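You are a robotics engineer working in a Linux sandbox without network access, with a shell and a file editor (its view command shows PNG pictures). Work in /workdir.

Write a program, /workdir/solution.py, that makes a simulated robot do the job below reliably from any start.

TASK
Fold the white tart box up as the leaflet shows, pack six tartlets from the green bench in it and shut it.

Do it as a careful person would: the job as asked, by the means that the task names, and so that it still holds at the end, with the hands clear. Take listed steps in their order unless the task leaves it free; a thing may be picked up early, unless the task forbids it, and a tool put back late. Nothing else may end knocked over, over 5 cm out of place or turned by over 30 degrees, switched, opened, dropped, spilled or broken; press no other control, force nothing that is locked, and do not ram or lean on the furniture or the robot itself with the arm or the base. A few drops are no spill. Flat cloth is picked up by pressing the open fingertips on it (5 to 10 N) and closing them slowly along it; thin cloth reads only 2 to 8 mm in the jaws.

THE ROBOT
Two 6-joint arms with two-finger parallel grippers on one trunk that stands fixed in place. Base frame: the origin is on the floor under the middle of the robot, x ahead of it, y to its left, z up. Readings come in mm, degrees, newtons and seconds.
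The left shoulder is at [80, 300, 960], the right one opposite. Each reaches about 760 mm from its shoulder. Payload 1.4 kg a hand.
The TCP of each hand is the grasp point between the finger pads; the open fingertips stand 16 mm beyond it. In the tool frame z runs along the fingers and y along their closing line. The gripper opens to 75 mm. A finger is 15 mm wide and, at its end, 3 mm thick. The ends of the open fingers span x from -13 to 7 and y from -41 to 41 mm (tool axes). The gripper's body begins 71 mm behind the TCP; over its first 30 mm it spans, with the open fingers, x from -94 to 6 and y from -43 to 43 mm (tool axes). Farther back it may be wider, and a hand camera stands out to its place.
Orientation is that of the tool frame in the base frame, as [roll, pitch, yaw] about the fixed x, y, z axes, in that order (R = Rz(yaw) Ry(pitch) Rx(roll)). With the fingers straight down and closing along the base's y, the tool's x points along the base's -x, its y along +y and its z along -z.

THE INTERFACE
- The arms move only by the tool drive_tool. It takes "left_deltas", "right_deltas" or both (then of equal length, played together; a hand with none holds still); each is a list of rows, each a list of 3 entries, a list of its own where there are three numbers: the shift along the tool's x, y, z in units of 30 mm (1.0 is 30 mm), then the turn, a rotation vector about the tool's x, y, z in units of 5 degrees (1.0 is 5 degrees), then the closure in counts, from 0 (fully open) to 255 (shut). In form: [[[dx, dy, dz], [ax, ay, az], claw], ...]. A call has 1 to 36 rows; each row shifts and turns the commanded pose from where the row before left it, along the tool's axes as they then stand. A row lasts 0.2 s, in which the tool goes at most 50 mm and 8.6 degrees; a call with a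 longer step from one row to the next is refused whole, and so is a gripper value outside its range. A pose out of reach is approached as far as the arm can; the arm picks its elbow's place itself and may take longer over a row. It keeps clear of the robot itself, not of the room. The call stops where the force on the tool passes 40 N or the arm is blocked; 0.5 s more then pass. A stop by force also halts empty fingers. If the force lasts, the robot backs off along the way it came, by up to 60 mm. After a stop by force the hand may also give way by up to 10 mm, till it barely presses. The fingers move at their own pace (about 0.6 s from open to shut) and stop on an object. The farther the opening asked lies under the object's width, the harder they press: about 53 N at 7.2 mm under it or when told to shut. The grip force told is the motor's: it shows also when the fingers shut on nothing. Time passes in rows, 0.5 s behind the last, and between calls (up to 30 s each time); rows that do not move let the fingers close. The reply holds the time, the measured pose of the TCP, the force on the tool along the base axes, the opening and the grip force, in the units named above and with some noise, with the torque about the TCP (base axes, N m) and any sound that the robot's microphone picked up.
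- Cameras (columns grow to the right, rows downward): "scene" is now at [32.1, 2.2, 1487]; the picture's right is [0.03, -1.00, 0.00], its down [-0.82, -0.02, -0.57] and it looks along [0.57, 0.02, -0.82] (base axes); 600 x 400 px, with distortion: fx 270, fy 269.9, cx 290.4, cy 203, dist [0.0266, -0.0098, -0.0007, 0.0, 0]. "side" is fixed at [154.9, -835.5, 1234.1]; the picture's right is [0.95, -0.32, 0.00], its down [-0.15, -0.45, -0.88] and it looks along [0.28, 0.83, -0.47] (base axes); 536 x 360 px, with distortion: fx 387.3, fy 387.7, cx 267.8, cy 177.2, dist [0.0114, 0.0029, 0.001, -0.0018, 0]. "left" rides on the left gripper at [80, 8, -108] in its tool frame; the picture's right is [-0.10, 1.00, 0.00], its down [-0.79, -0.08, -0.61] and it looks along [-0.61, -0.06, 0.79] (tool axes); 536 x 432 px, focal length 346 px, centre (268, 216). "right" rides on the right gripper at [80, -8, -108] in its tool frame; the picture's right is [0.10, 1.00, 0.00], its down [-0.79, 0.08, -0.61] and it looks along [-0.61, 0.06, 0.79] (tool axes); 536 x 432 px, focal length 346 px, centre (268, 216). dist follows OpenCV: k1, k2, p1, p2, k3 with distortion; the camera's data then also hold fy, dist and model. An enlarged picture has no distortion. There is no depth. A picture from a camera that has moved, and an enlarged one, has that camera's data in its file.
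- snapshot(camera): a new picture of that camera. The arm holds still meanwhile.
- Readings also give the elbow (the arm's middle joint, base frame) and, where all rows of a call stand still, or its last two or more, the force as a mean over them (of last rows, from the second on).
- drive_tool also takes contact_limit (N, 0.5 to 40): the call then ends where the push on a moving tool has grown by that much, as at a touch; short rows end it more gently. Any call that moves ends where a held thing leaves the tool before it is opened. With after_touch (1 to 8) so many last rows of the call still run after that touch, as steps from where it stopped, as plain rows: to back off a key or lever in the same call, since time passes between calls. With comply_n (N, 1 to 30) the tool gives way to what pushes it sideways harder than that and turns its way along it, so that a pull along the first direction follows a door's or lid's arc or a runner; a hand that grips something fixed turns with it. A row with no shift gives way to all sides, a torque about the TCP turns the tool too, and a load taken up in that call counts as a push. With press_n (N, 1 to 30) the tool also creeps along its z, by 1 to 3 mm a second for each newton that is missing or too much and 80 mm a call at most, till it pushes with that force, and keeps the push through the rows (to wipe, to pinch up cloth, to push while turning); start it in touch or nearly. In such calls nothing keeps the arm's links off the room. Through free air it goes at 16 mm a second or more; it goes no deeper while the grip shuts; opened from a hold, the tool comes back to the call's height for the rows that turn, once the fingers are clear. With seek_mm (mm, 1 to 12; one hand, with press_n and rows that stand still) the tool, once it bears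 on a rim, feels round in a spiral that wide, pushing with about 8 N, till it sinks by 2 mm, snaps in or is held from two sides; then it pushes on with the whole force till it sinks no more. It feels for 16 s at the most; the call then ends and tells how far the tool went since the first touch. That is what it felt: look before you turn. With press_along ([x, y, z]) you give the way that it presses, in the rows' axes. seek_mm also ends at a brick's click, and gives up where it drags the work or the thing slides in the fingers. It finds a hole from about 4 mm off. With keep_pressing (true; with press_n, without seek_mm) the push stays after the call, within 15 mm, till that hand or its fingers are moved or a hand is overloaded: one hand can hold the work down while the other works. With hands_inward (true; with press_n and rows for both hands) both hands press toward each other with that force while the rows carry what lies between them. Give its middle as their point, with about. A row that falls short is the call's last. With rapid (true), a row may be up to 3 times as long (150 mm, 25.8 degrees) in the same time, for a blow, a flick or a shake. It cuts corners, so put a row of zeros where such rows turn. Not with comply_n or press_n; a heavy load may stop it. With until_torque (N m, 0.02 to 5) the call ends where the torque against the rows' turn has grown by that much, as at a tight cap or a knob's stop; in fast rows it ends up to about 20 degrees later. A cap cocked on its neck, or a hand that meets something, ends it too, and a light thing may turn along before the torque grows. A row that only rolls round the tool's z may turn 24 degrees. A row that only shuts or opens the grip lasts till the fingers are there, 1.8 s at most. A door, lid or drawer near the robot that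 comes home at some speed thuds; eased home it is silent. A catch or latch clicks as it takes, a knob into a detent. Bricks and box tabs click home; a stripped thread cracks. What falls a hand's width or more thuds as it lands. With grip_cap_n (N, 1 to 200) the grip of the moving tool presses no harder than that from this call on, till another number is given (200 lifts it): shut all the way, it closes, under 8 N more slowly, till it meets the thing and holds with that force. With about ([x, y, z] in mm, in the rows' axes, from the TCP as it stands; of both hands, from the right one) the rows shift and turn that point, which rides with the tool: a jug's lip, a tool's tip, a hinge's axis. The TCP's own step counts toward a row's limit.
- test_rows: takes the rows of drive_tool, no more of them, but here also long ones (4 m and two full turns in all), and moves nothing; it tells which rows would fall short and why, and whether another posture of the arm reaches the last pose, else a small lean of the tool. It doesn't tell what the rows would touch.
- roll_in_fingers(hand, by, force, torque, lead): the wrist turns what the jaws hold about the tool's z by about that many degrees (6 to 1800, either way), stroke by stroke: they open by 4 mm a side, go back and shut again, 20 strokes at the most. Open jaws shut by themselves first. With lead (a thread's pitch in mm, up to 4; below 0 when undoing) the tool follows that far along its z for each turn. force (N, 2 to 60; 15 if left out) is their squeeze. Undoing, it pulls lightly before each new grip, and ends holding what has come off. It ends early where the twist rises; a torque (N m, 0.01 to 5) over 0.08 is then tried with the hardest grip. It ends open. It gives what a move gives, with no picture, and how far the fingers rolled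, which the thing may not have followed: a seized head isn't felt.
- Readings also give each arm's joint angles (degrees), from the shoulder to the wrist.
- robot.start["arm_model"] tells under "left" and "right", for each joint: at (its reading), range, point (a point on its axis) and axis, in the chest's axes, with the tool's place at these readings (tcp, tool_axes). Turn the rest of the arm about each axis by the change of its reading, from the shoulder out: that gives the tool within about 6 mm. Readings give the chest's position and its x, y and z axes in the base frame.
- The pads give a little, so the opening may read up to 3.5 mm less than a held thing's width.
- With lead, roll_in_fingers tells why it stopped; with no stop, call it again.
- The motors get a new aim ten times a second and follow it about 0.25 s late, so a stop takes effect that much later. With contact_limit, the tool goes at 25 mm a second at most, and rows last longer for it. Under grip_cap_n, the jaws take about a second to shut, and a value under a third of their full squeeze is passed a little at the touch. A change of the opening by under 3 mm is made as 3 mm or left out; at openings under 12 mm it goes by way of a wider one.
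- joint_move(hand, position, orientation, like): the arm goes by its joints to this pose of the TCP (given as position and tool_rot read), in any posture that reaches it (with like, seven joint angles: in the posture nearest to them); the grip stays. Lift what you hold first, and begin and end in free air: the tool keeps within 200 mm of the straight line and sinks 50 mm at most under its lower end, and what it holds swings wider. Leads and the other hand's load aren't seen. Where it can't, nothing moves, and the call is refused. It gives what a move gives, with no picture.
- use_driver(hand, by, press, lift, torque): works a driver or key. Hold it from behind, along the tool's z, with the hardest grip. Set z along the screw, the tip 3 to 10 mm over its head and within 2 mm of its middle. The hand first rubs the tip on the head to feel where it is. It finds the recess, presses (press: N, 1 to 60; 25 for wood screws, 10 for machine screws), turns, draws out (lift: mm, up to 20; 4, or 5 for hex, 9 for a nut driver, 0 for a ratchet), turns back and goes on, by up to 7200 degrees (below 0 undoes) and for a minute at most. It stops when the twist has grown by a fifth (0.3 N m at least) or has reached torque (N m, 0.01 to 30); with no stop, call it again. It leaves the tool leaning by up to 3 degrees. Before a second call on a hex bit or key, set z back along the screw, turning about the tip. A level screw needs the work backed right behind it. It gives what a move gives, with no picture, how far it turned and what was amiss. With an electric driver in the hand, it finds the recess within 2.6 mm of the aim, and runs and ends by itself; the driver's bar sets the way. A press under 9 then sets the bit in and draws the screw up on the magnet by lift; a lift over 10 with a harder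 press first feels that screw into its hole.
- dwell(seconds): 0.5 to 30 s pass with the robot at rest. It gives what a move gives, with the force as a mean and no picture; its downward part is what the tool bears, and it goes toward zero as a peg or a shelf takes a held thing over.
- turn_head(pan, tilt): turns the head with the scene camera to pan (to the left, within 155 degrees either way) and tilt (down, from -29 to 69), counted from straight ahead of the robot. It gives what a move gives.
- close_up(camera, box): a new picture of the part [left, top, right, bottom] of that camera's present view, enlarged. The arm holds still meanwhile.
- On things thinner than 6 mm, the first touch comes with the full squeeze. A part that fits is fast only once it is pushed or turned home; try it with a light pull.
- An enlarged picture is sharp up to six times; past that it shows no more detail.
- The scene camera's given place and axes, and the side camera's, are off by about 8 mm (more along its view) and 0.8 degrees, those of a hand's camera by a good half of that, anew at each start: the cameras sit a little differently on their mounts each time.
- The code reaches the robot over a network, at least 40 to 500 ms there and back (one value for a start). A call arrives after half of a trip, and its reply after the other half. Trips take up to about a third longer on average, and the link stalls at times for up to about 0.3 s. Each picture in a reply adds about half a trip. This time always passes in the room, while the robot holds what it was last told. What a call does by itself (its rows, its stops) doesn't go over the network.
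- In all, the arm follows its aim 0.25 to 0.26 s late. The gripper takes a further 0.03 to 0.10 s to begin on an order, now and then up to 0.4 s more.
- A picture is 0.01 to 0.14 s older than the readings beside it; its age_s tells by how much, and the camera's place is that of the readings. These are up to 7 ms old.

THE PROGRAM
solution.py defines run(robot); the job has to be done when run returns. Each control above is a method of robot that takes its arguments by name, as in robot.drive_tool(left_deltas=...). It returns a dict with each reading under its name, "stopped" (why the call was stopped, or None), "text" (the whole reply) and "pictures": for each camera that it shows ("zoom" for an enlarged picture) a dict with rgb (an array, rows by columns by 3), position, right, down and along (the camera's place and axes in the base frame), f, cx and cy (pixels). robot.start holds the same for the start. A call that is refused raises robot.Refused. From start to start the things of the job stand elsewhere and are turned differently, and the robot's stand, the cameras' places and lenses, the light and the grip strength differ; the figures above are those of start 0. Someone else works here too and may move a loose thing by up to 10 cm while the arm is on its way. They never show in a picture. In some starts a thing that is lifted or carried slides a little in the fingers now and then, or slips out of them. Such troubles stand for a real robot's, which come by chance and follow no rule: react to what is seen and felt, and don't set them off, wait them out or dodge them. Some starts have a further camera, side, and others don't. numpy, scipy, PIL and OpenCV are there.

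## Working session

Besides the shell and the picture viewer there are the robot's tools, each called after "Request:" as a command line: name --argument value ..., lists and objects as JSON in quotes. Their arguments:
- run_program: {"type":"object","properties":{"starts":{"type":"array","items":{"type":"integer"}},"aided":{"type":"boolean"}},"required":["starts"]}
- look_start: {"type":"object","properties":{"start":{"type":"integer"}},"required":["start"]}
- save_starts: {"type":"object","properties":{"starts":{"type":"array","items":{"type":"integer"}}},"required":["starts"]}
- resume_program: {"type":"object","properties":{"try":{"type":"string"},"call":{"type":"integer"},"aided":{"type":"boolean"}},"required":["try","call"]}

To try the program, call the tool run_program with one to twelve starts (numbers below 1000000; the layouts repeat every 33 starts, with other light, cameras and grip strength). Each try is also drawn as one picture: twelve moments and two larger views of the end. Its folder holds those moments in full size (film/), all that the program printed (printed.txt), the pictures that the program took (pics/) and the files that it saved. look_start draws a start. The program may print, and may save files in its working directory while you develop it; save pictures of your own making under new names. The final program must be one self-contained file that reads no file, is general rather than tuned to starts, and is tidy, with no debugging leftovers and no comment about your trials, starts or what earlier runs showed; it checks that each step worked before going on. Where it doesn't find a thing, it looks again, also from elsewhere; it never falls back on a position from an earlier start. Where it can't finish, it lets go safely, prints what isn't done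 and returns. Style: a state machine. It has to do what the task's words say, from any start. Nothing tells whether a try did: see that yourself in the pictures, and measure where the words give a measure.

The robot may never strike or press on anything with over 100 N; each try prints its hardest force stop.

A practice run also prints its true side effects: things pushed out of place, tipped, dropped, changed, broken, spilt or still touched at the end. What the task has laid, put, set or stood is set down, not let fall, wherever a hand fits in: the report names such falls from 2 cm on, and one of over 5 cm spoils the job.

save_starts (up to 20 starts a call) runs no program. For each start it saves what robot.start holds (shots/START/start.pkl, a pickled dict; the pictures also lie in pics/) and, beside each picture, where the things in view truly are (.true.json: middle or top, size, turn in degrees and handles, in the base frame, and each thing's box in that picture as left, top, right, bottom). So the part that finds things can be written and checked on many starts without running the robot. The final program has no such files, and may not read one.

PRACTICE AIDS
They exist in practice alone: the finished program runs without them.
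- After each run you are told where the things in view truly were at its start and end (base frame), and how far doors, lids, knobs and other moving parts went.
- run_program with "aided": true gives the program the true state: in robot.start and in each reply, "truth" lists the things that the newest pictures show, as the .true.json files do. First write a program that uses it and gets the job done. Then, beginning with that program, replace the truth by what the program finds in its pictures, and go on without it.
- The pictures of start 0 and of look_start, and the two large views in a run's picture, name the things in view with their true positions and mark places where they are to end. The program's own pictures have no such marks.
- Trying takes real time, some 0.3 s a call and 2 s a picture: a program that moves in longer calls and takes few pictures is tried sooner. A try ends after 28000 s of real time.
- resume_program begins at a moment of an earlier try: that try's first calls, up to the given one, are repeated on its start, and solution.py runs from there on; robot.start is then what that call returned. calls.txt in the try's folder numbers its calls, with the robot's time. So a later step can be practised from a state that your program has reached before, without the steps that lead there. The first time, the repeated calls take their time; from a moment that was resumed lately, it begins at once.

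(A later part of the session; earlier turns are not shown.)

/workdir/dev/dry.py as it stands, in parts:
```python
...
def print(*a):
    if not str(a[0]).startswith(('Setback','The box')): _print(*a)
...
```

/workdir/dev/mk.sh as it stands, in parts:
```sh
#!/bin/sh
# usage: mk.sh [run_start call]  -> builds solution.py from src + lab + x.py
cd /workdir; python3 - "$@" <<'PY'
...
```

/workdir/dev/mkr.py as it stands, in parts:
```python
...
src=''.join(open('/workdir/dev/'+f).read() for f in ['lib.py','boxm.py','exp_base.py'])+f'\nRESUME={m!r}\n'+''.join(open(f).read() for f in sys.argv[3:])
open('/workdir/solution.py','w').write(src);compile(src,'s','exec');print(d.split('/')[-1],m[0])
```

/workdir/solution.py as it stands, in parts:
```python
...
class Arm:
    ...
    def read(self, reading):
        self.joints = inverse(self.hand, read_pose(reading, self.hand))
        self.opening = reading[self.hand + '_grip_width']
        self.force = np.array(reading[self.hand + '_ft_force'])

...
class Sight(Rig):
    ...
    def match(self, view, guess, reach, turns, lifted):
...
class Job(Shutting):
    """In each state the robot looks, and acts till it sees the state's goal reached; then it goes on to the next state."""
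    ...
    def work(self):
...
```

```bash
cd /workdir; cp -r src src_095; cat > dev/final.py <<'EOF'
"builds the final solution.py: src without the development hooks"
import glob,re
src=''.join(open(f).read().rstrip('\n')+'\n\n\n' for f in sorted(glob.glob('/workdir/src/[a-z]_*.py')))
lines=[l for l in src.split('\n') if not re.match(r'\s*(log\(|self\.(show|mark|report|trouble|note)\(|self\.result = )',l)]
out=re.sub(r'\n{4,}','\n\n\n','\n'.join(lines)).rstrip('\n')+'\n'
compile(out,'solution.py','exec');open('/workdir/solution.py','w').write(out);print(len(out.split('\n')),'lines')
EOF
cat > src/z_run.py <<'EOF'
def run(robot):
    Job(robot).work()
EOF
python3 dev/final.py; grep -n "log(\|show(\|mark(" solution.py; cat dev/dry.py; ls runs | tail -12; nproc
```

```text
2069 lines
365:        self.colour = np.log(colour)
# kinematic dry run of the whole job over saved layouts: arms go where they are told, looks return what is expected
import os;os.environ['OMP_NUM_THREADS']=os.environ['OPENBLAS_NUM_THREADS']='1'
import glob,sys,json,pickle,time,traceback
exec(''.join(open(f).read() for f in sorted(glob.glob('/workdir/src/[a-y]_*.py'))))
np.set_printoptions(precision=0,suppress=True,linewidth=200)
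V='-v' in sys.argv
def log(*a):
    if not a: return
    if V: print('   ',*[round(float(x),1) if isinstance(x,(float,np.floating)) else x for x in a])
EDGE=json.load(open('/workdir/dev/edges.json'))
class Fake:
    class Refused(Exception): pass
    def __getattr__(s,k): return lambda **kw:{'text':'every row is in reach'}
class Dry(Job):
    def __init__(s,n,dx=0,seed=0):
        s.dx=dx;s.dice=np.random.default_rng(seed+n);s.seen=None;s.brought=0;r=Fake();r.start=pickle.load(open(f'/workdir/shots/{n}/start.pkl','rb'));super().__init__(r);s.n=n;s.rows=0;s.bad=[]
    def send(s,arm,commands,**k):
        arm.joints=arm.goal.copy();s.rows+=len(commands)+3
        if k.get('grip_cap_n')==TARTLET_GRIP: s.hold=48
        if k.get('grip_cap_n')==15: s.hold=50
        if k.get('grip_cap_n')==200: s.hold=2.2
        if k.get('grip_cap_n')==5: s.clicks=2
        arm.opening=max(arm.width,getattr(s,'hold',2.2))
    def jump(s,arm,T): arm.goal=arm.joints=arm.solve(T);arm.adrift=False
    def take(s,r):pass
    def show(s,*a):pass
    def note(s,*a):pass
    def sight_load(s,arm,foot):return foot
    def mark(s,n):log('@',n)
    def confirm(s):pass
    def find_tartlets(s):pass
    def sight_tartlet(s,arm,spot):return np.r_[spot,s.ground(spot)]
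    def look(s,lifted=False):
        if s.before is not None and apart(s.before.place,s.box.place)[0]>3 and not lifted:
            s.brought+=1;s.box=s.box.moved(shift(*s.dice.normal(0,5,2))@s.box.place@spin(UP,s.dice.normal(0,2.2)))
        s.before,s.unsure=None,()
    def prise(s,name,lifts,*a):
        super().prise(name,lifts,*a);s.box=s.box.bent({lifts:max(s.box.angles[lifts],23)})
    def transfer(s,*a):
        super().transfer(*a);s.tartlets=[t if t is not a[2] else a[4].copy() for t in s.tartlets];s.moves.append(a[0].hand[0]+str(a[1])+('' if s.in_tray(a[4]) else 'b'))
    def trouble(s,e):
        s.bad.append((s.states()[s.state].goal,str(e),[f.name for f in traceback.extract_tb(e.__traceback__)][1:4]));raise SystemExit
    def survey(s):
        t=json.load(open(glob.glob(f'/workdir/shots/{s.n}/pics/*scene*.true.json')[0]));t=t if isinstance(t,list) else t.get('things',t)
        b=[x for x in t if x['name']=='white tart box'][0];s.box=Box(lying(*b['centre'][:2],b['yaw']));s.moves=[]
        s.tartlets=[np.array(x['centre'][:2]) for x in t if x['name']=='tartlet'];s.edge,fence=EDGE[str(s.n)]
        s.edge+=s.dx;fence+=s.dx;s.box=s.box.moved(shift(s.dx)@s.box.place);s.tartlets=[t+[s.dx,0] for t in s.tartlets]
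        s.left.fence=s.right.fence=np.where(np.abs(PLAN_Y-b['centre'][1])<230,fence,s.edge+550)
        s.bench=(PLAN_X[:,None]>s.edge)&(PLAN_X[:,None]<s.left.fence)&(PLAN_Y<480);s.surveyed=True
_print=print
def print(*a):
    if not str(a[0]).startswith(('Setback','The box')): _print(*a)
def one(a):
    n,dx,seed=(list(map(int,a.split(':')))+[0,0])[:3]
    s=Dry(n,dx,seed);t=time.time()
    try: s.work()
    except SystemExit: pass
    print(a,s.edge,f'{time.time()-t:.0f}s rows {s.rows} brought {s.brought}',' '.join(s.moves),s.bad or 'ok');sys.stdout.flush()
import multiprocessing as mp
jobs=[a for a in sys.argv[1:] if a[0].isdigit()] or [str(i) for i in range(20)]
if len(jobs)==1: one(jobs[0])
else:
    with mp.Pool(2) as p: p.map(one,jobs,1)
091_start1
092_start1
093_start1
094_start0
095_start0
095_start1
095_start10
095_start11
095_start2
095_start5
095_start7
095_start9
2
```

```bash
cd /workdir; sed 's/  */ /g; s/\[ /[/g; s/ \]/]/g; s/\.\([] ]\)/\1/g' runs/095_start0/log.txt | cut -c1-200 | grep -v "^ conf\|picked\|> set\|> left\| sight\| load\|^transfer" | head -150
```

```text
blank [440 -96] 165.0 [2.9 -2.4 -6.7 0.2 -0.1 -0.9] 46.4
 look82 0.46 [444 -101] 164 e [-0 0 0] 
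@83 finding the box and the tartlets t=138/120
@83 making room for the box t=138/120
prise near side -0.0 (0, 15, 1) 50
 > held r tips [154 2 -5] [99 3 -0] err [-2 1 -0] F [3 2 22] w 54.8 g 11 box[441 -93] y165 t0 ns=0
 > tilted r tips [132 4 36] [102 4 3] err [-5 1 -1] F [7 4 18] w 44.4 g 13 box[443 -94] y164 t0 ns=53
 look99 0.46 [446 -102] 163 e [0 -0 1] ns=22(22)
prise near side 22.3 (0, 15, 1) 50
 > held r tips [148 5 -3] [103 6 0] err [2 5 1] F [3 4 20] w 45.5 g 10 box[439 -92] y165 t0 ns=23
 > tilted r tips [124 4 34] [102 4 9] err [-3 4 5] F [9 7 15] w 33.7 g 9 box[439 -92] y165 t0 ns=84
 look116 0.45 [446 -101] 163 e [-0 0 0] ns=41(41)
fold near side 53.3 145 [25 -40 30 1]
 > pinch r tips [119 -38 23] err [-1 -3 1] F [2 2 -6] w 1.9 g 53 box[444 -89] y164 t0 ns=53
 ~moved [-70 -116] drive_tool ['raise_side:1381']
 > top r tips [84 -37 20] err [-8 -2 3] F [5 -1 4] w 2.2 g 53 box[374 -204] y181 t0 ns=142 nbe=-13 nfe=-13
 look132 0.42 [367 -212] 180 e [1 1 -0] ns=82(82) nfe=-1(-1) nbe=-1(-1)
@133 folding the near side t=254/226
prise far side 0.9 (0, 0, -1) 55
 > held r tips [-102 -3 -2] [-153 -3 -4] err [0 -1 -1] F [-0 -0 25] w 51.4 g 11 box[368 -206] y180 t0 fs=1
 > tilted r tips [-103 0 -1] [-110 0 8] err [13 -0 -17] F [0 -1 14] w 11.8 g 0 box[365 -206] y181 t0 fs=5
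 look149 0.42 [363 -213] 180 e [1 0 -0] fs=5(6)
prise far side 5.1 (0, 0, -1) 55
 > held r tips [-101 -1 -2] [-152 -2 -5] err [1 -1 -1] F [-2 -2 24] w 51.1 g 14 box[365 -208] y181 t0 fs=7
 > tilted r tips [-101 -0 -2] [-128 -0 34] err [5 -0 -4] F [0 -1 20] w 44.8 g 12 box[362 -208] y181 t0 fs=64
 look165 0.43 [363 -214] 180 e [1 1 0] fs=27(30)
fold far side 79.1 150 [32 0 0 1]
 > pinch r tips [-114 -5 36] err [-1 -2 4] F [-13 -1 -1] w 2.6 g 18 box[360 -209] y180 t1 fs=76
 > top r tips [-77 -3 22] err [-4 -2 4] F [-3 2 7] w 2.2 g 53 box[368 -208] y180 t1 ffe=-30 fbe=-30 fs=148
 look181 0.43 [372 -214] 180 e [2 0 0] fs=85(84) ffe=-14(-14) fbe=-15(-15)
@182 folding the far side t=364/333
 > press l tips [34 -156 1] err [-1 -2 1] F [4 -6 18] w 0.0 g 35 box[372 -210] y181 t0 
 look190 0.42 [373 -216] 180 e [1 -0 0] 
far front ear -14.4 (24, 86, 1, 0)
 > pinch r tips [-101 -118 27] err [-1 -1 -4] F [-12 -5 -0] w 2.2 g 53 box[373 -211] y181 t0 
 > top r tips [-82 -41 30] err [3 2 -2] F [-7 -2 -1] w 2.2 g 53 box[372 -212] y181 t0 ffe=148 fs=85
 look206 0.42 [374 -217] 180 e [1 1 -0] fs=86(86) ffe=85(83)
@207 folding the far front ear t=422/400
 > press l tips [-60 -155 3] err [2 -3 3] F [5 -1 14] w 0.0 g 34 box[372 -212] y181 t0 
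 look215 0.42 [374 -217] 180 e [1 0 -0] 
near front ear -0.9 (0, 86, 1, 0)
 > pinch r tips [106 -119 31] err [0 -1 1] F [6 3 2] w 1.9 g 53 box[372 -212] y181 t0 
 > top r tips [79 -36 33] err [-1 3 1] F [-4 -2 -2] w 1.9 g 53 box[369 -211] y180 t0 ns=86 nfe=148
 look231 0.43 [371 -217] 179 e [2 0 -0] ns=84(85) nfe=85(84)
@232 folding the near front ear t=476/466
prise wall top 0.4 (0, 15, 1) 55
 > held r tips [6 -180 -3] [6 -126 -1] err [7 -4 2] F [3 1 27] w 54.0 g 9 box[370 -206] y180 t0 iw=-0
 > tilted r tips [7 -156 36] [7 -131 2] err [6 -2 -1] F [-2 -3 16] w 42.5 g 10 box[369 -210] y179 t0 iw=50
 look248 0.43 [371 -217] 178 e [1 -0 1] iw=20(21)
@249 folding the inner wall t=510/496
roll 21
 > hold r tips [-124 5 9] [-50 3 1] err [5 4 -1] F [2 5 21] w 74.7 g 0 box[369 -210] y179 t0 
 look257 0.41 [371 -217] 178 e [1 -1 1] 
 > up l tips [43 -104 45] [43 -85 72] err [-3 -1 3] F [4 -8 5] w 33.7 g 0 box[369 -210] y179 t0 fw=76 wt=6 iw=31
 > roll l tips [40 -87 35] [40 -54 69] err [-5 2 4] F [2 -7 -0] w 46.6 g 0 box[369 -211] y180 t0 fw=91 wt=16 iw=49
 > roll l tips [37 -80 40] [38 -39 63] err [-7 7 11] F [4 -10 6] w 46.6 g 0 box[369 -211] y180 t0 fw=91 wt=26 iw=54
 > roll l tips [37 -81 36] [37 -36 47] err [-8 8 4] F [4 -9 4] w 46.6 g 1 box[369 -211] y180 t0 fw=90 wt=33 iw=73
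 > roll l tips [38 -84 32] [38 -41 34] err [-7 6 2] F [4 -10 4] w 43.7 g 1 box[369 -211] y180 t0 fw=89 wt=33 iw=93
 !! stopped in row 3 (left hand): the held thing left the tool; the commanded pose is now the measured one
 !! stopped in row 3 (left hand): the held thing left the tool; the commanded pose is now the measured one
 > pinch l tips [39 -77 34] [38 -68 34] err [-8 1 2] F [-5 7 -2] w 8.5 g 43 box[369 -211] y179 t0 fw=91 wt=52 iw=124
@285 squeezed t=566/563
 > press r tips [-84 -76 49] err [3 2 -5] F [-3 -1 23] w 0.0 g 34 box[368 -210] y179 t0 fw=91 wt=57 iw=122
 !! right hand would fall short: row 4 (row 4: the arm would meet the other arm; short by 6.0 mm and 1.0 degrees; no clear posture reaches the last pose from here; 
 share right 0.9
 > pressed r tips [-84 -77 48] err [4 1 -6] F [1 1 27] w 0.0 g 35 box[367 -210] y179 t0 fw=91 wt=58 iw=121
 > eased l tips [37 -78 33] [37 -66 33] err [-7 1 2] F [1 -1 -0] w 12.2 g 1 box[367 -210] y179 t0 fw=90 wt=71 iw=101
 > pressed r tips [-82 -76 44] err [5 2 -10] F [1 1 28] w 0.0 g 34 box[367 -210] y179 t0 fw=90 wt=69 iw=111
 > eased l tips [38 -80 15] [38 -68 15] err [-6 -1 4] F [-0 1 3] w 12.6 g 0 box[367 -210] y179 t0 fw=90 wt=70 iw=109
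 > pressed r tips [-82 -76 44] err [5 2 -11] F [-1 0 29] w 0.0 g 34 box[367 -210] y179 t0 fw=90 wt=70 iw=109
 > eased l tips [39 -81 13] [39 -68 13] err [-5 -2 1] F [-1 2 4] w 12.9 g 0 box[367 -210] y179 t0 fw=90 wt=70 iw=109
 > pressed r tips [-82 -75 44] err [5 3 -11] F [-0 -0 28] w 0.0 g 34 box[367 -210] y179 t0 fw=90 wt=70 iw=110
 > eased l tips [39 -80 12] [39 -68 12] err [-5 -1 1] F [1 0 3] w 12.6 g 0 box[367 -210] y179 t0 fw=90 wt=70 iw=108
 > pressed r tips [-83 -75 44] err [5 2 -11] F [-1 -0 28] w 0.0 g 34 box[366 -209] y179 t0 fw=90 wt=70 iw=109
 > eased l tips [38 -80 12] [38 -66 12] err [-5 -1 0] F [1 -2 3] w 13.3 g 0 box[366 -209] y179 t0 fw=90 wt=70 iw=109
 > pressed r tips [-82 -76 43] err [5 2 -11] F [-1 0 28] w 0.0 g 34 box[367 -210] y179 t0 fw=90 wt=69 iw=111
 > eased l tips [39 -81 11] [39 -68 11] err [-5 -1 -0] F [-1 1 3] w 12.6 g 0 box[367 -210] y179 t0 fw=90 wt=70 iw=109
 > pressed r tips [-84 -75 44] err [5 2 -10] F [-2 -1 29] w 0.0 g 34 box[366 -209] y179 t0 fw=90 wt=70 iw=109
 > eased l tips [39 -80 10] [39 -67 10] err [-4 -2 -1] F [-1 1 3] w 13.3 g 0 box[366 -209] y179 t0 fw=90 wt=70 iw=108
 > pressed r tips [-84 -75 44] err [5 2 -10] F [-1 -0 28] w 0.0 g 34 box[366 -209] y179 t0 fw=90 wt=69 iw=111
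 > eased l tips [39 -80 10] [39 -67 10] err [-4 -1 -1] F [-0 1 3] w 12.6 g 0 box[366 -209] y179 t0 fw=90 wt=70 iw=108
 look343 0.41 [368 -221] 177 e [1 0 1] fw=55(52) wt=14(39) iw=98(72) fbe=-14(-5)
roll 21
 > hold r tips [-131 4 11] [-57 5 0] err [-1 4 -0] F [-4 1 21] w 74.7 g 1 box[366 -214] y178 t0 
 look352 0.38 [368 -220] 177 e [2 0 0] wt=15(39) iw=98(72) fbe=-14(-6)
 > up l tips [46 -100 45] [46 -81 73] err [-0 4 3] F [5 -7 4] w 34.0 g 0 box[366 -214] y178 t0 fw=63 wt=39 iw=72
 > roll l tips [45 -92 28] [44 -59 59] err [-2 -4 -4] F [1 -5 -3] w 45.9 g 0 box[367 -214] y178 t0 fw=60 wt=39 iw=73
 > roll l tips [45 -85 30] [44 -44 52] err [-2 2 0] F [5 -9 2] w 46.2 g 1 box[367 -214] y178 t0 fw=75 wt=39 iw=73
 > roll l tips [45 -86 37] [44 -41 47] err [-2 3 5] F [5 -10 2] w 45.9 g 0 box[367 -214] y178 t0 fw=77 wt=41 iw=77
 > roll l tips [45 -85 33] [45 -42 34] err [-1 4 2] F [6 -12 1] w 42.9 g 1 box[367 -214] y178 t0 fw=82 wt=45 iw=87
 > pinch l tips [46 -78 18] [45 -70 18] err [-1 0 -13] F [-3 7 -6] w 8.1 g 42 box[367 -214] y178 t0 fw=90 wt=60 iw=119
@375 squeezed t=702/737
 > press r tips [-84 -76 49] err [3 2 -5] F [-1 -1 23] w 0.0 g 37 box[366 -213] y178 t1 fw=90 wt=60 iw=120
 !! heard: click, click
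 > pressed r tips [-82 -75 44] err [4 3 -10] F [-3 -2 28] w 0.0 g 37 box[366 -213] y178 t1 fw=90 wt=81 iw=100
 > eased l tips [45 -81 19] [44 -68 19] err [-0 -1 -12] F [1 -1 -1] w 12.6 g 0 box[365 -213] y178 t0 fw=90 wt=82 iw=98
 look395 0.41 [367 -219] 177 e [2 -0 0] fw=90(90) wt=66(82) iw=104(97) fbe=-14(-5)
@396 locking the front wall t=738/779
 > pinch l tips [104 1 33] err [-0 2 2] F [1 -2 5] w 2.2 g 53 box[369 -214] y178 t0 
 look404 0.39 [370 -220] 177 e [1 -0 -0] fbe=-14(-5)
far back ear -14.1 (0, 90, -1, 0)
 > pinch r tips [-114 116 30] err [-1 -0 -0] F [-0 -0 4] w 2.2 g 53 box[369 -214] y178 t0 
 > top r tips [-90 41 31] err [-2 2 0] F [-7 -0 -2] w 2.2 g 53 box[369 -214] y178 t0 fbe=154 fs=90
 look421 0.42 [371 -221] 177 e [1 -1 -0] fs=90(89) fbe=90(89)
@422 folding the far back ear t=810/875
bring [365 -215] -169.0
 > pinch r tips [-105 0 33] err [-1 0 2] F [-0 -1 4] w 2.2 g 53 box[369 -215] y178 t0 
 look434 0.43 [368 -218] 190 e [1 -1 -0] 
 > pinch l tips [-106 3 36] err [-0 1 5] F [2 -2 6] w 1.9 g 53 box[366 -211] y191 t0 
 look443 0.43 [368 -218] 190 e [1 -1 -0] 
near back ear -1.0 (0, 90, -1, 0)
 > pinch r tips [103 119 32] err [-1 1 1] F [2 0 4] w 1.9 g 53 box[367 -211] y191 t0 
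 > top r tips [85 39 32] err [-2 -1 2] F [-5 -1 1] w 1.9 g 54 box[367 -211] y191 t0 ns=90 nbe=154
 look459 0.42 [369 -217] 190 e [2 -1 1] ns=89(90) nbe=92(90)
@460 folding the near back ear t=901/989
 > pinch r tips [-106 -2 32] err [-2 -1 2] F [1 -1 5] w 2.2 g 54 box[369 -211] y190 t0 
 ~moved [-3 41] drive_tool ['raise_back:1595']
 > top r tips [-104 6 -30] err [-5 9 -2] F [6 3 4] w 2.2 g 54 box[366 -170] y191 t88 bw=88
 ~moved [7 -37] drive_tool ['raise_back:1598']
 look474 0.35 [375 -213] 189 e [2 -0 1] bw=37(39)
@475 folding the back wall t=951/1045
 > pinch l tips [17 -79 35] [17 -70 35] err [-0 1 3] F [-0 3 6] w 8.9 g 53 box[373 -207] y190 t0 
 ~moved [66 56] drive_tool ['fold_wings:1659', 'carry:1226']
 look484 0.34 [442 -159] 126 e [1 -1 1] 
 > pinch r tips [-131 199 101] err [-1 -1 -1] F [-3 2 4] w 1.9 g 54 box[438 -151] y126 t13 
 > top r tips [-69 196 105] err [4 0 1] F [-2 -2 1] w 2.2 g 53 box[437 -152] y126 t14 fw=155
 look498 0.35 [440 -159] 125 e [1 -0 0] fw=92(93)
 > pinch r tips [127 204 92] err [-0 -2 -1] F [1 3 2] w 2.2 g 54 box[436 -151] y126 t14 
 > top r tips [70 200 99] err [2 1 -2] F [-1 -2 2] w 2.2 g 53 box[434 -152] y125 t15 nw=154
 look512 0.35 [436 -159] 124 e [2 0 0] nw=95(91)
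 ~moved [-32 17] drive_tool ['fold_wings:1664', 'carry:1226']
 look517 0.37 [404 -142] 177 e [0 -0 0] 
@518 folding the wings t=1111/1276
 > pinch l tips [15 -79 38] [15 -70 38] err [-3 3 6] F [2 0 5] w 8.9 g 53 box[402 -137] y178 t0 
 look526 0.36 [405 -144] 177 e [1 -0 0] 
 > pinch r tips [-43 256 129] err [-1 0 0] F [-6 10 -0] w 1.9 g 54 box[402 -138] y178 t0 
 > top r tips [-43 216 132] err [-4 -4 4] F [0 1 3] w 2.2 g 53 box[405 -137] y178 t0 f=107
 ~moved [2 9] drive_tool ['fold_flap:1676', 'let_go:1163']
 ~moved [0 3] drive_tool ['park:918', 'reach:909', 'travel:799']
 look542 0.40 [410 -133] 175 e [1 -0 -0] f=58(58)
@543 folding the flap t=1159/1338
 look567 0.39 [410 -133] 175 e [1 -0 -0] 
 look592 0.39 [410 -133] 175 e [1 -0 -0] 
 look618 0.39 [410 -133] 175 e [1 -0 -0] 
 look642 0.39 [410 -133] 175 e [1 -0 -0] 
 look666 0.39 [410 -133] 175 e [1 -0 -0] 
 look691 0.39 [410 -133] 175 e [0 -0 -0] 
 look716 0.39 [410 -133] 175 e [0 -0 -0] 
 look741 0.39 [410 -133] 175 e [1 -0 -0] 
@742 packing the six tartlets t=1532/1622
```

```bash
cd /workdir; for d in runs/090_* runs/095_start{1,7,11}; do echo "== $d"; sed 's/  */ /g; s/\[ /[/g; s/ \]/]/g; s/\.\([] ]\)/\1/g' $d/log.txt | awk '/^prise wall top/{p=1} p{print} /locking the front wall/{if(p)exit}' | grep -v "^ conf\|^ look\|> hold\|> held\|!! right\|!! stopped\|share\|^roll\|^prise" | sed 's/box\[[^]]*\] y[0-9]* t[0-9]*//; s/tips //' | cut -c1-130 | head -22; done
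```

```text
== runs/090_start1
 ~moved [-84 -34] drive_tool ['start_inner_wall:1398', 'prise:1275']
SETBACK stopped in row 4 (right hand): the force on the tool passed its limit at 138 N (the readings are from after th ['start_inn
SETBACK the box cannot be made out ['observe:1886', 'look:1079']  iw=0
grip right ('far side', 0, 20, -1) 11.4
 > pinch r [-104 -2 30] err [2 0 -1] F [1 -0 4] w 2.0 g 51  
 ~moved [69 22] drive_tool ['start_inner_wall:1397', 'bring:1215', 'carry:1205']
 > tilted r [5 -159 36] [6 -134 1] err [7 -2 -2] F [-2 -3 16] w 42.8 g 6  iw=49
@280 folding the inner wall t=566/562
hold (-20, -28, 1) 7.3
 > up l [41 -104 46] [41 -85 74] err [-4 0 4] F [3 -8 5] w 33.8 g 0  fw=81 wt=5 iw=25
 > roll l [40 -82 40] [40 -50 73] err [-6 5 9] F [2 -6 1] w 45.6 g 1  fw=90 wt=14 iw=47
 > roll l [39 -82 40] [40 -42 62] err [-7 5 10] F [5 -12 6] w 45.6 g 0  fw=90 wt=27 iw=53
 > roll l [39 -82 36] [40 -38 47] err [-7 6 5] F [1 -7 6] w 45.6 g 0  fw=90 wt=24 iw=81
 > roll l [41 -82 35] [40 -40 36] err [-5 7 4] F [2 -9 8] w 41.8 g 1  fw=90 wt=22 iw=97
 > pinch l [38 -81 36] [38 -72 36] err [-7 -2 4] F [-4 8 -1] w 8.8 g 51  fw=91 wt=49 iw=125
@318 squeezed t=624/629
 > press r [-88 -76 51] err [-0 0 -4] F [-0 1 22] w 0.0 g 37  fw=91 wt=56 iw=123
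 > pressed r [-84 -74 43] err [3 2 -11] F [1 2 28] w 0.0 g 38  fw=90 wt=78 iw=102
 !! heard: click, click
 > eased l [37 -83 35] [38 -71 35] err [-6 -2 3] F [-1 1 -1] w 12.4 g 0  fw=90 wt=80 iw=99
@338 locking the front wall t=660/668
== runs/090_start2
 > tilted r [6 -158 36] [6 -134 1] err [6 -2 1] F [-1 -0 19] w 42.3 g 10  iw=51
@237 folding the inner wall t=503/466
hold (-20, -40, -1) 8.0
 > up l [43 -104 48] [43 -86 75] err [-4 0 6] F [5 -8 3] w 32.2 g 0  fw=75 wt=6 iw=32
 > roll l [41 -86 38] [42 -54 71] err [-5 2 7] F [6 -10 4] w 45.5 g 0  fw=91 wt=12 iw=44
 > roll l [38 -79 40] [39 -40 63] err [-8 8 10] F [6 -11 6] w 45.5 g 0  fw=91 wt=22 iw=57
 > roll l [37 -80 37] [37 -36 49] err [-9 8 6] F [6 -8 4] w 45.8 g 0  fw=91 wt=24 iw=77
 > roll l [38 -87 35] [38 -44 36] err [-8 3 4] F [4 -7 5] w 42.9 g 2  fw=89 wt=22 iw=99
 > pinch l [38 -78 36] [38 -68 37] err [-8 1 5] F [-8 12 1] w 9.3 g 50  fw=91 wt=46 iw=126
@268 squeezed t=557/521
SETBACK no pose of the hand will do for the wall top ['roll_front:1461', 'lock_front:1477', 'best:522']  fw=91 wt=53 iw=124
 ~moved [-16 7] drive_tool ['recover:1901', 'let_go:1141']
 ~moved [86 167] drive_tool ['park:903', 'reach:894', 'travel:784']
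SETBACK stopped in row 9 (left hand): the held thing left the tool; the commanded pose is now the measured one ['park:903', 'reach
SETBACK the box cannot be made out ['observe:1886', 'look:1079']  fw=52 wt=28 iw=73
SETBACK the box cannot be made out ['observe:1886', 'look:1079']  fw=52 wt=28 iw=73
SETBACK the box cannot be made out ['observe:1886', 'look:1079']  fw=52 wt=28 iw=73
FAILED SystemExit('patience') ['trouble:1982']
== runs/090_start3
 > tilted r [3 -158 41] [3 -131 3] err [5 -2 2] F [-1 -0 19] w 46.5 g 9  iw=49
@302 folding the inner wall t=608/576
hold (0, -28, 1) 9.3
 > up l [41 -103 47] [42 -84 75] err [-3 1 5] F [4 -7 4] w 33.8 g 0  fw=79 wt=9 iw=27
 > roll l [40 -86 35] [40 -54 68] err [-5 1 4] F [1 -6 -0] w 45.8 g 0  fw=91 wt=21 iw=46
 > roll l [39 -82 36] [39 -42 59] err [-6 4 7] F [5 -10 6] w 45.8 g 0  fw=91 wt=36 iw=48
 > roll l [38 -82 37] [38 -38 48] err [-7 6 6] F [3 -7 5] w 45.9 g 0  fw=90 wt=40 iw=60
 > roll l [39 -82 36] [38 -39 38] err [-6 7 5] F [5 -12 5] w 42.9 g 0  fw=90 wt=38 iw=79
 > pinch l [38 -80 35] [38 -71 35] err [-7 -2 4] F [-5 9 -1] w 8.7 g 49  fw=91 wt=50 iw=125
@335 squeezed t=660/631
 > press r [-83 -76 51] err [5 1 -3] F [-1 1 22] w 0.0 g 42  fw=91 wt=56 iw=123
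 > pressed r [-80 -73 44] err [7 3 -10] F [1 1 27] w 0.0 g 42  fw=90 wt=76 iw=105
 !! heard: click, click
 > eased l [38 -82 35] [38 -69 35] err [-6 -3 3] F [-3 6 -1] w 12.4 g 0  fw=90 wt=80 iw=99
@355 locking the front wall t=696/671
== runs/090_start4
== runs/090_start5
 > tilted r [4 -155 36] [5 -130 2] err [4 -1 1] F [-1 -1 18] w 42.2 g 11  iw=51
@312 folding the inner wall t=612/573
hold (0, -28, 1) 9.8
 > up l [45 -102 48] [45 -83 76] err [-3 1 6] F [3 -8 5] w 34.0 g 0  fw=74 wt=7 iw=32
 > roll l [43 -82 39] [43 -50 72] err [-4 4 8] F [0 -6 -1] w 45.9 g 0  fw=91 wt=12 iw=44
 > roll l [43 -82 38] [43 -42 61] err [-4 3 9] F [4 -10 4] w 45.9 g 0  fw=91 wt=28 iw=50
 > roll l [41 -76 37] [41 -32 49] err [-6 10 6] F [5 -10 4] w 45.9 g 0  fw=91 wt=46 iw=51
 > roll l [42 -79 36] [42 -36 38] err [-5 9 6] F [1 -3 5] w 42.9 g 0  fw=91 wt=47 iw=67
 > pinch l [39 -76 37] [39 -67 37] err [-7 1 5] F [-4 7 -2] w 8.5 g 56  fw=91 wt=50 iw=125
@343 squeezed t=660/622
 > press r [-71 -77 50] err [0 -0 -4] F [1 1 21] w 0.0 g 43  fw=91 wt=55 iw=123
 > pressed r [-67 -76 47] err [3 1 -8] F [0 1 27] w 0.0 g 43  fw=90 wt=58 iw=119
 > eased l [40 -76 37] [39 -65 37] err [-7 0 5] F [-2 3 -2] w 11.1 g 6  fw=90 wt=72 iw=99
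 > pressed r [-68 -75 46] err [2 2 -9] F [1 2 27] w 0.0 g 44  fw=90 wt=70 iw=103
 > eased l [41 -78 8] [41 -64 8] err [-4 0 1] F [1 -0 4] w 14.1 g 12  fw=89 wt=72 iw=101
 > pressed r [-68 -76 46] err [2 1 -9] F [-2 0 27] w 0.0 g 44  fw=90 wt=72 iw=108
 !! heard: click, click
 > eased l [43 -79 7] [42 -66 7] err [-4 -1 -0] F [-1 1 3] w 12.6 g 0  fw=90 wt=82 iw=97
@371 locking the front wall t=706/678
== runs/090_start7
 > tilted r [4 -157 36] [4 -132 2] err [2 -2 1] F [-1 -2 19] w 42.8 g 10  iw=51
@219 folding the inner wall t=474/461
hold (0, -15, 1) 11.2
 > up l [42 -103 46] [42 -84 73] err [-5 -1 4] F [3 -8 3] w 33.5 g 0  fw=77 wt=6 iw=29
 > roll l [40 -86 37] [39 -54 70] err [-7 0 6] F [1 -6 -1] w 46.2 g 0  fw=90 wt=14 iw=47
 > roll l [38 -79 38] [38 -39 61] err [-8 6 9] F [5 -10 6] w 46.2 g 0  fw=90 wt=28 iw=55
 > roll l [39 -79 36] [38 -34 48] err [-8 8 5] F [3 -9 5] w 46.2 g 0  fw=90 wt=32 iw=72
 > roll l [39 -82 35] [39 -39 36] err [-7 6 4] F [3 -10 5] w 43.3 g 0  fw=90 wt=30 iw=91
 > pinch l [38 -78 34] [38 -69 34] err [-8 -0 2] F [-5 7 -1] w 8.5 g 47  fw=91 wt=52 iw=124
@253 squeezed t=532/522
 > press r [-71 -76 50] err [0 2 -4] F [-1 -2 20] w 0.0 g 42  fw=91 wt=57 iw=122
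 > pressed r [-69 -73 45] err [3 4 -9] F [1 -0 26] w 0.0 g 42  fw=90 wt=72 iw=108
 !! heard: click, click
 > eased l [37 -79 34] [37 -67 34] err [-7 -1 2] F [-2 2 -1] w 12.5 g 0  fw=90 wt=82 iw=98
@273 locking the front wall t=570/566
== runs/090_start8
 > tilted r [1 -180 -4] [1 -138 -1] err [1 -5 1] F [2 0 25] w 42.2 g 10  iw=0
 > tilted r [7 -159 36] [7 -134 1] err [6 0 2] F [-0 2 22] w 43.0 g 10  iw=53
@247 folding the inner wall t=630/561
hold (0, -15, 1) 10.3
 > up l [42 -102 48] [43 -84 76] err [-4 2 7] F [3 -9 5] w 33.7 g 0  fw=76 wt=6 iw=32
 > roll l [43 -85 35] [43 -54 68] err [-4 2 4] F [3 -9 5] w 45.6 g 1  fw=90 wt=14 iw=51
 > roll l [40 -81 38] [40 -42 61] err [-6 5 9] F [4 -7 5] w 45.6 g 0  fw=90 wt=21 iw=62
 > roll l [39 -81 35] [39 -37 47] err [-7 7 4] F [4 -10 3] w 45.7 g 1  fw=90 wt=23 iw=83
 > roll l [40 -84 36] [39 -41 38] err [-7 6 5] F [4 -9 6] w 42.8 g 1  fw=90 wt=21 iw=97
 > pinch l [38 -79 34] [38 -70 34] err [-8 -0 2] F [-4 9 -2] w 8.3 g 51  fw=91 wt=53 iw=124
@276 squeezed t=693/624
 > press r [-66 -75 49] err [5 3 -5] F [-3 -3 22] w 0.0 g 37  fw=91 wt=56 iw=122
SETBACK a row fell short ['roll_front:1461', 'lock_front:1490']  fw=90 wt=64 iw=115
 !! heard: click, click
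 !! left hand out of reach, approached as far as the arm can: row 2 (row 2: the arm would meet the other arm; short by 19.0 mm and
@295 locking the front wall t=732/671
== runs/090_start9
 > tilted r [7 -156 39] [7 -132 3] err [6 -1 3] F [1 3 21] w 42.8 g 12  iw=54
@303 folding the inner wall t=613/557
hold (0, 0, 1) 12.0
 > up l [44 -100 48] [44 -82 76] err [-2 3 6] F [3 -8 4] w 33.6 g 0  fw=74 wt=7 iw=36
 > roll l [45 -84 39] [45 -51 72] err [-2 3 7] F [0 -5 -2] w 46.4 g 1  fw=90 wt=11 iw=46
 > roll l [45 -78 35] [45 -38 58] err [-3 8 6] F [3 -10 5] w 46.4 g 0  fw=90 wt=27 iw=58
 !! left hand out of reach, approached as far as the arm can: row 1 (row 1: the arm would meet the robot's body; short by 4.0 mm a
SETBACK a row fell short ['roll_front:1449', 'track:722']  fw=90 wt=27 iw=72
 !! left hand out of reach, approached as far as the arm can: row 1 (row 1: the arm would meet the robot's body; short by 7.0 mm a
 ~moved [15 3] drive_tool ['park:903', 'reach:894', 'travel:784']
hold (0, -15, 1) 11.2
 > up l [44 -100 50] [44 -81 78] err [-3 2 8] F [5 -6 5] w 34.0 g 0  fw=65 wt=12 iw=47
 > roll l [43 -85 37] [43 -53 69] err [-5 1 5] F [0 -2 -3] w 45.8 g 1  fw=81 wt=16 iw=61
 > roll l [43 -80 34] [43 -40 56] err [-5 5 4] F [6 -8 4] w 45.8 g 1  fw=90 wt=19 iw=71
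 > roll l [43 -84 37] [43 -39 48] err [-5 4 6] F [1 -4 6] w 45.8 g 1  fw=90 wt=21 iw=82
 > roll l [42 -87 37] [41 -44 38] err [-6 2 6] F [3 -3 7] w 43.0 g 1  fw=90 wt=22 iw=97
 > pinch l [41 -76 37] [41 -66 37] err [-6 1 6] F [-5 7 -1] w 9.6 g 52  fw=91 wt=44 iw=126
@364 squeezed t=719/661
 > press r [-70 -76 52] err [0 0 -3] F [2 1 21] w 0.0 g 39  fw=91 wt=53 iw=124
 > pressed r [-67 -74 46] err [3 2 -9] F [2 1 28] w 0.0 g 38  fw=90 wt=56 iw=120
 > eased l [41 -77 37] [41 -65 37] err [-5 1 6] F [-3 3 -2] w 12.4 g 1  fw=90 wt=76 iw=93
 > pressed r [-67 -72 45] err [3 4 -9] F [1 1 28] w 0.0 g 39  fw=90 wt=73 iw=97
== runs/095_start1
 > tilted r [-0 -150 29] [1 -129 1] err [3 2 -10] F [-2 -0 11] w 35.2 g 0  iw=8
 > tilted r [5 -156 38] [5 -134 7] err [6 -2 -3] F [-2 -4 15] w 37.2 g 8  iw=54
@296 folding the inner wall t=572/574
 > up l [42 -107 43] [41 -88 71] err [-5 -4 2] F [4 -9 4] w 33.6 g 0  fw=70 wt=18 iw=36
 > roll l [40 -81 43] [41 -49 76] err [-6 6 12] F [6 -10 6] w 45.8 g 2  fw=90 wt=18 iw=38
 > roll l [40 -80 39] [40 -41 61] err [-7 5 9] F [6 -13 7] w 45.6 g 1  fw=90 wt=26 iw=56
 > roll l [39 -82 37] [39 -37 48] err [-7 7 5] F [5 -13 7] w 45.8 g 1  fw=90 wt=24 iw=79
 > roll l [39 -82 34] [38 -39 36] err [-8 7 4] F [6 -14 6] w 42.8 g 1  fw=90 wt=23 iw=96
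 > pinch l [38 -80 33] [38 -72 33] err [-7 -1 2] F [-6 8 -1] w 8.4 g 46  fw=91 wt=52 iw=125
@340 squeezed t=630/651
 > press r [-73 -75 50] err [1 2 -4] F [-2 -1 22] w 0.0 g 35  fw=91 wt=57 iw=122
 > pressed r [-71 -76 48] err [1 3 -6] F [3 0 26] w 0.0 g 35  fw=90 wt=70 iw=110
 !! heard: click, click
 > eased l [39 -82 33] [39 -70 33] err [-5 -1 1] F [-3 5 -0] w 12.4 g 0  fw=90 wt=81 iw=98
@364 locking the front wall t=666/698
== runs/095_start7
 > tilted r [6 -157 38] [6 -132 4] err [5 -6 -1] F [-0 -6 16] w 42.1 g 12  iw=46
@236 folding the inner wall t=480/449
 > up l [43 -103 43] [43 -84 71] err [-2 -0 2] F [2 -8 5] w 33.6 g 0  fw=78 wt=9 iw=26
 > roll l [43 -91 38] [43 -58 70] err [-3 -3 6] F [1 -7 -1] w 45.5 g 0  fw=91 wt=17 iw=38
 > roll l [40 -78 36] [41 -39 59] err [-6 9 7] F [5 -11 7] w 45.6 g 0  fw=91 wt=39 iw=46
 > roll l [40 -78 37] [40 -33 48] err [-7 11 6] F [4 -12 6] w 45.8 g 1  fw=91 wt=33 iw=71
 > roll l [40 -79 35] [40 -37 37] err [-6 10 5] F [3 -9 7] w 41.9 g 0  fw=91 wt=32 iw=88
 > pinch l [38 -77 37] [38 -68 37] err [-8 2 6] F [-4 7 -2] w 9.4 g 45  fw=91 wt=47 iw=125
@271 squeezed t=534/511
 > press r [-69 -77 49] err [3 2 -5] F [-2 -2 22] w 0.0 g 38  fw=91 wt=56 iw=122
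 > pressed r [-66 -75 43] err [5 3 -11] F [4 -0 27] w 0.0 g 38  fw=91 wt=57 iw=122
 > eased l [38 -79 37] [38 -66 37] err [-7 2 5] F [-3 4 -1] w 12.5 g 0  fw=90 wt=73 iw=98
 > pressed r [-66 -74 43] err [6 4 -11] F [1 -0 27] w 0.0 g 38  fw=90 wt=70 iw=110
 !! heard: click, click
 > eased l [39 -82 5] [39 -69 5] err [-6 -1 -3] F [0 -0 4] w 12.5 g 0  fw=90 wt=84 iw=96
@297 locking the front wall t=576/570
== runs/095_start11
 > tilted r [3 -155 35] [3 -130 1] err [2 -5 -3] F [-2 -6 14] w 42.4 g 10  iw=47
@401 folding the inner wall t=924/822
 > up l [42 -101 49] [42 -82 77] err [-4 2 7] F [4 -6 4] w 33.9 g 0  fw=73 wt=7 iw=31
 > roll l [40 -82 40] [40 -51 74] err [-6 5 9] F [-0 -4 -2] w 46.2 g 0  fw=91 wt=11 iw=40
 > roll l [40 -83 38] [41 -43 61] err [-5 4 9] F [4 -10 6] w 46.2 g 1  fw=91 wt=27 iw=47
 > roll l [39 -84 35] [40 -39 46] err [-6 5 4] F [3 -5 5] w 46.4 g 2  fw=88 wt=40 iw=62
 > roll l [40 -85 32] [40 -41 34] err [-6 5 2] F [4 -9 6] w 43.5 g 1  fw=90 wt=39 iw=81
 > pinch l [37 -76 35] [37 -67 35] err [-8 3 3] F [-3 4 -3] w 9.0 g 51  fw=91 wt=47 iw=126
@441 squeezed t=996/903
 > press r [-84 -76 49] err [2 2 -6] F [-2 -2 22] w 0.0 g 39  fw=91 wt=55 iw=123
 > pressed r [-82 -74 43] err [4 4 -12] F [-2 -2 29] w 0.0 g 38  fw=90 wt=72 iw=107
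 !! heard: click, click
 > eased l [38 -77 35] [38 -65 35] err [-7 2 4] F [-2 4 -2] w 12.5 g 0  fw=90 wt=80 iw=99
@462 locking the front wall t=1034/951
```

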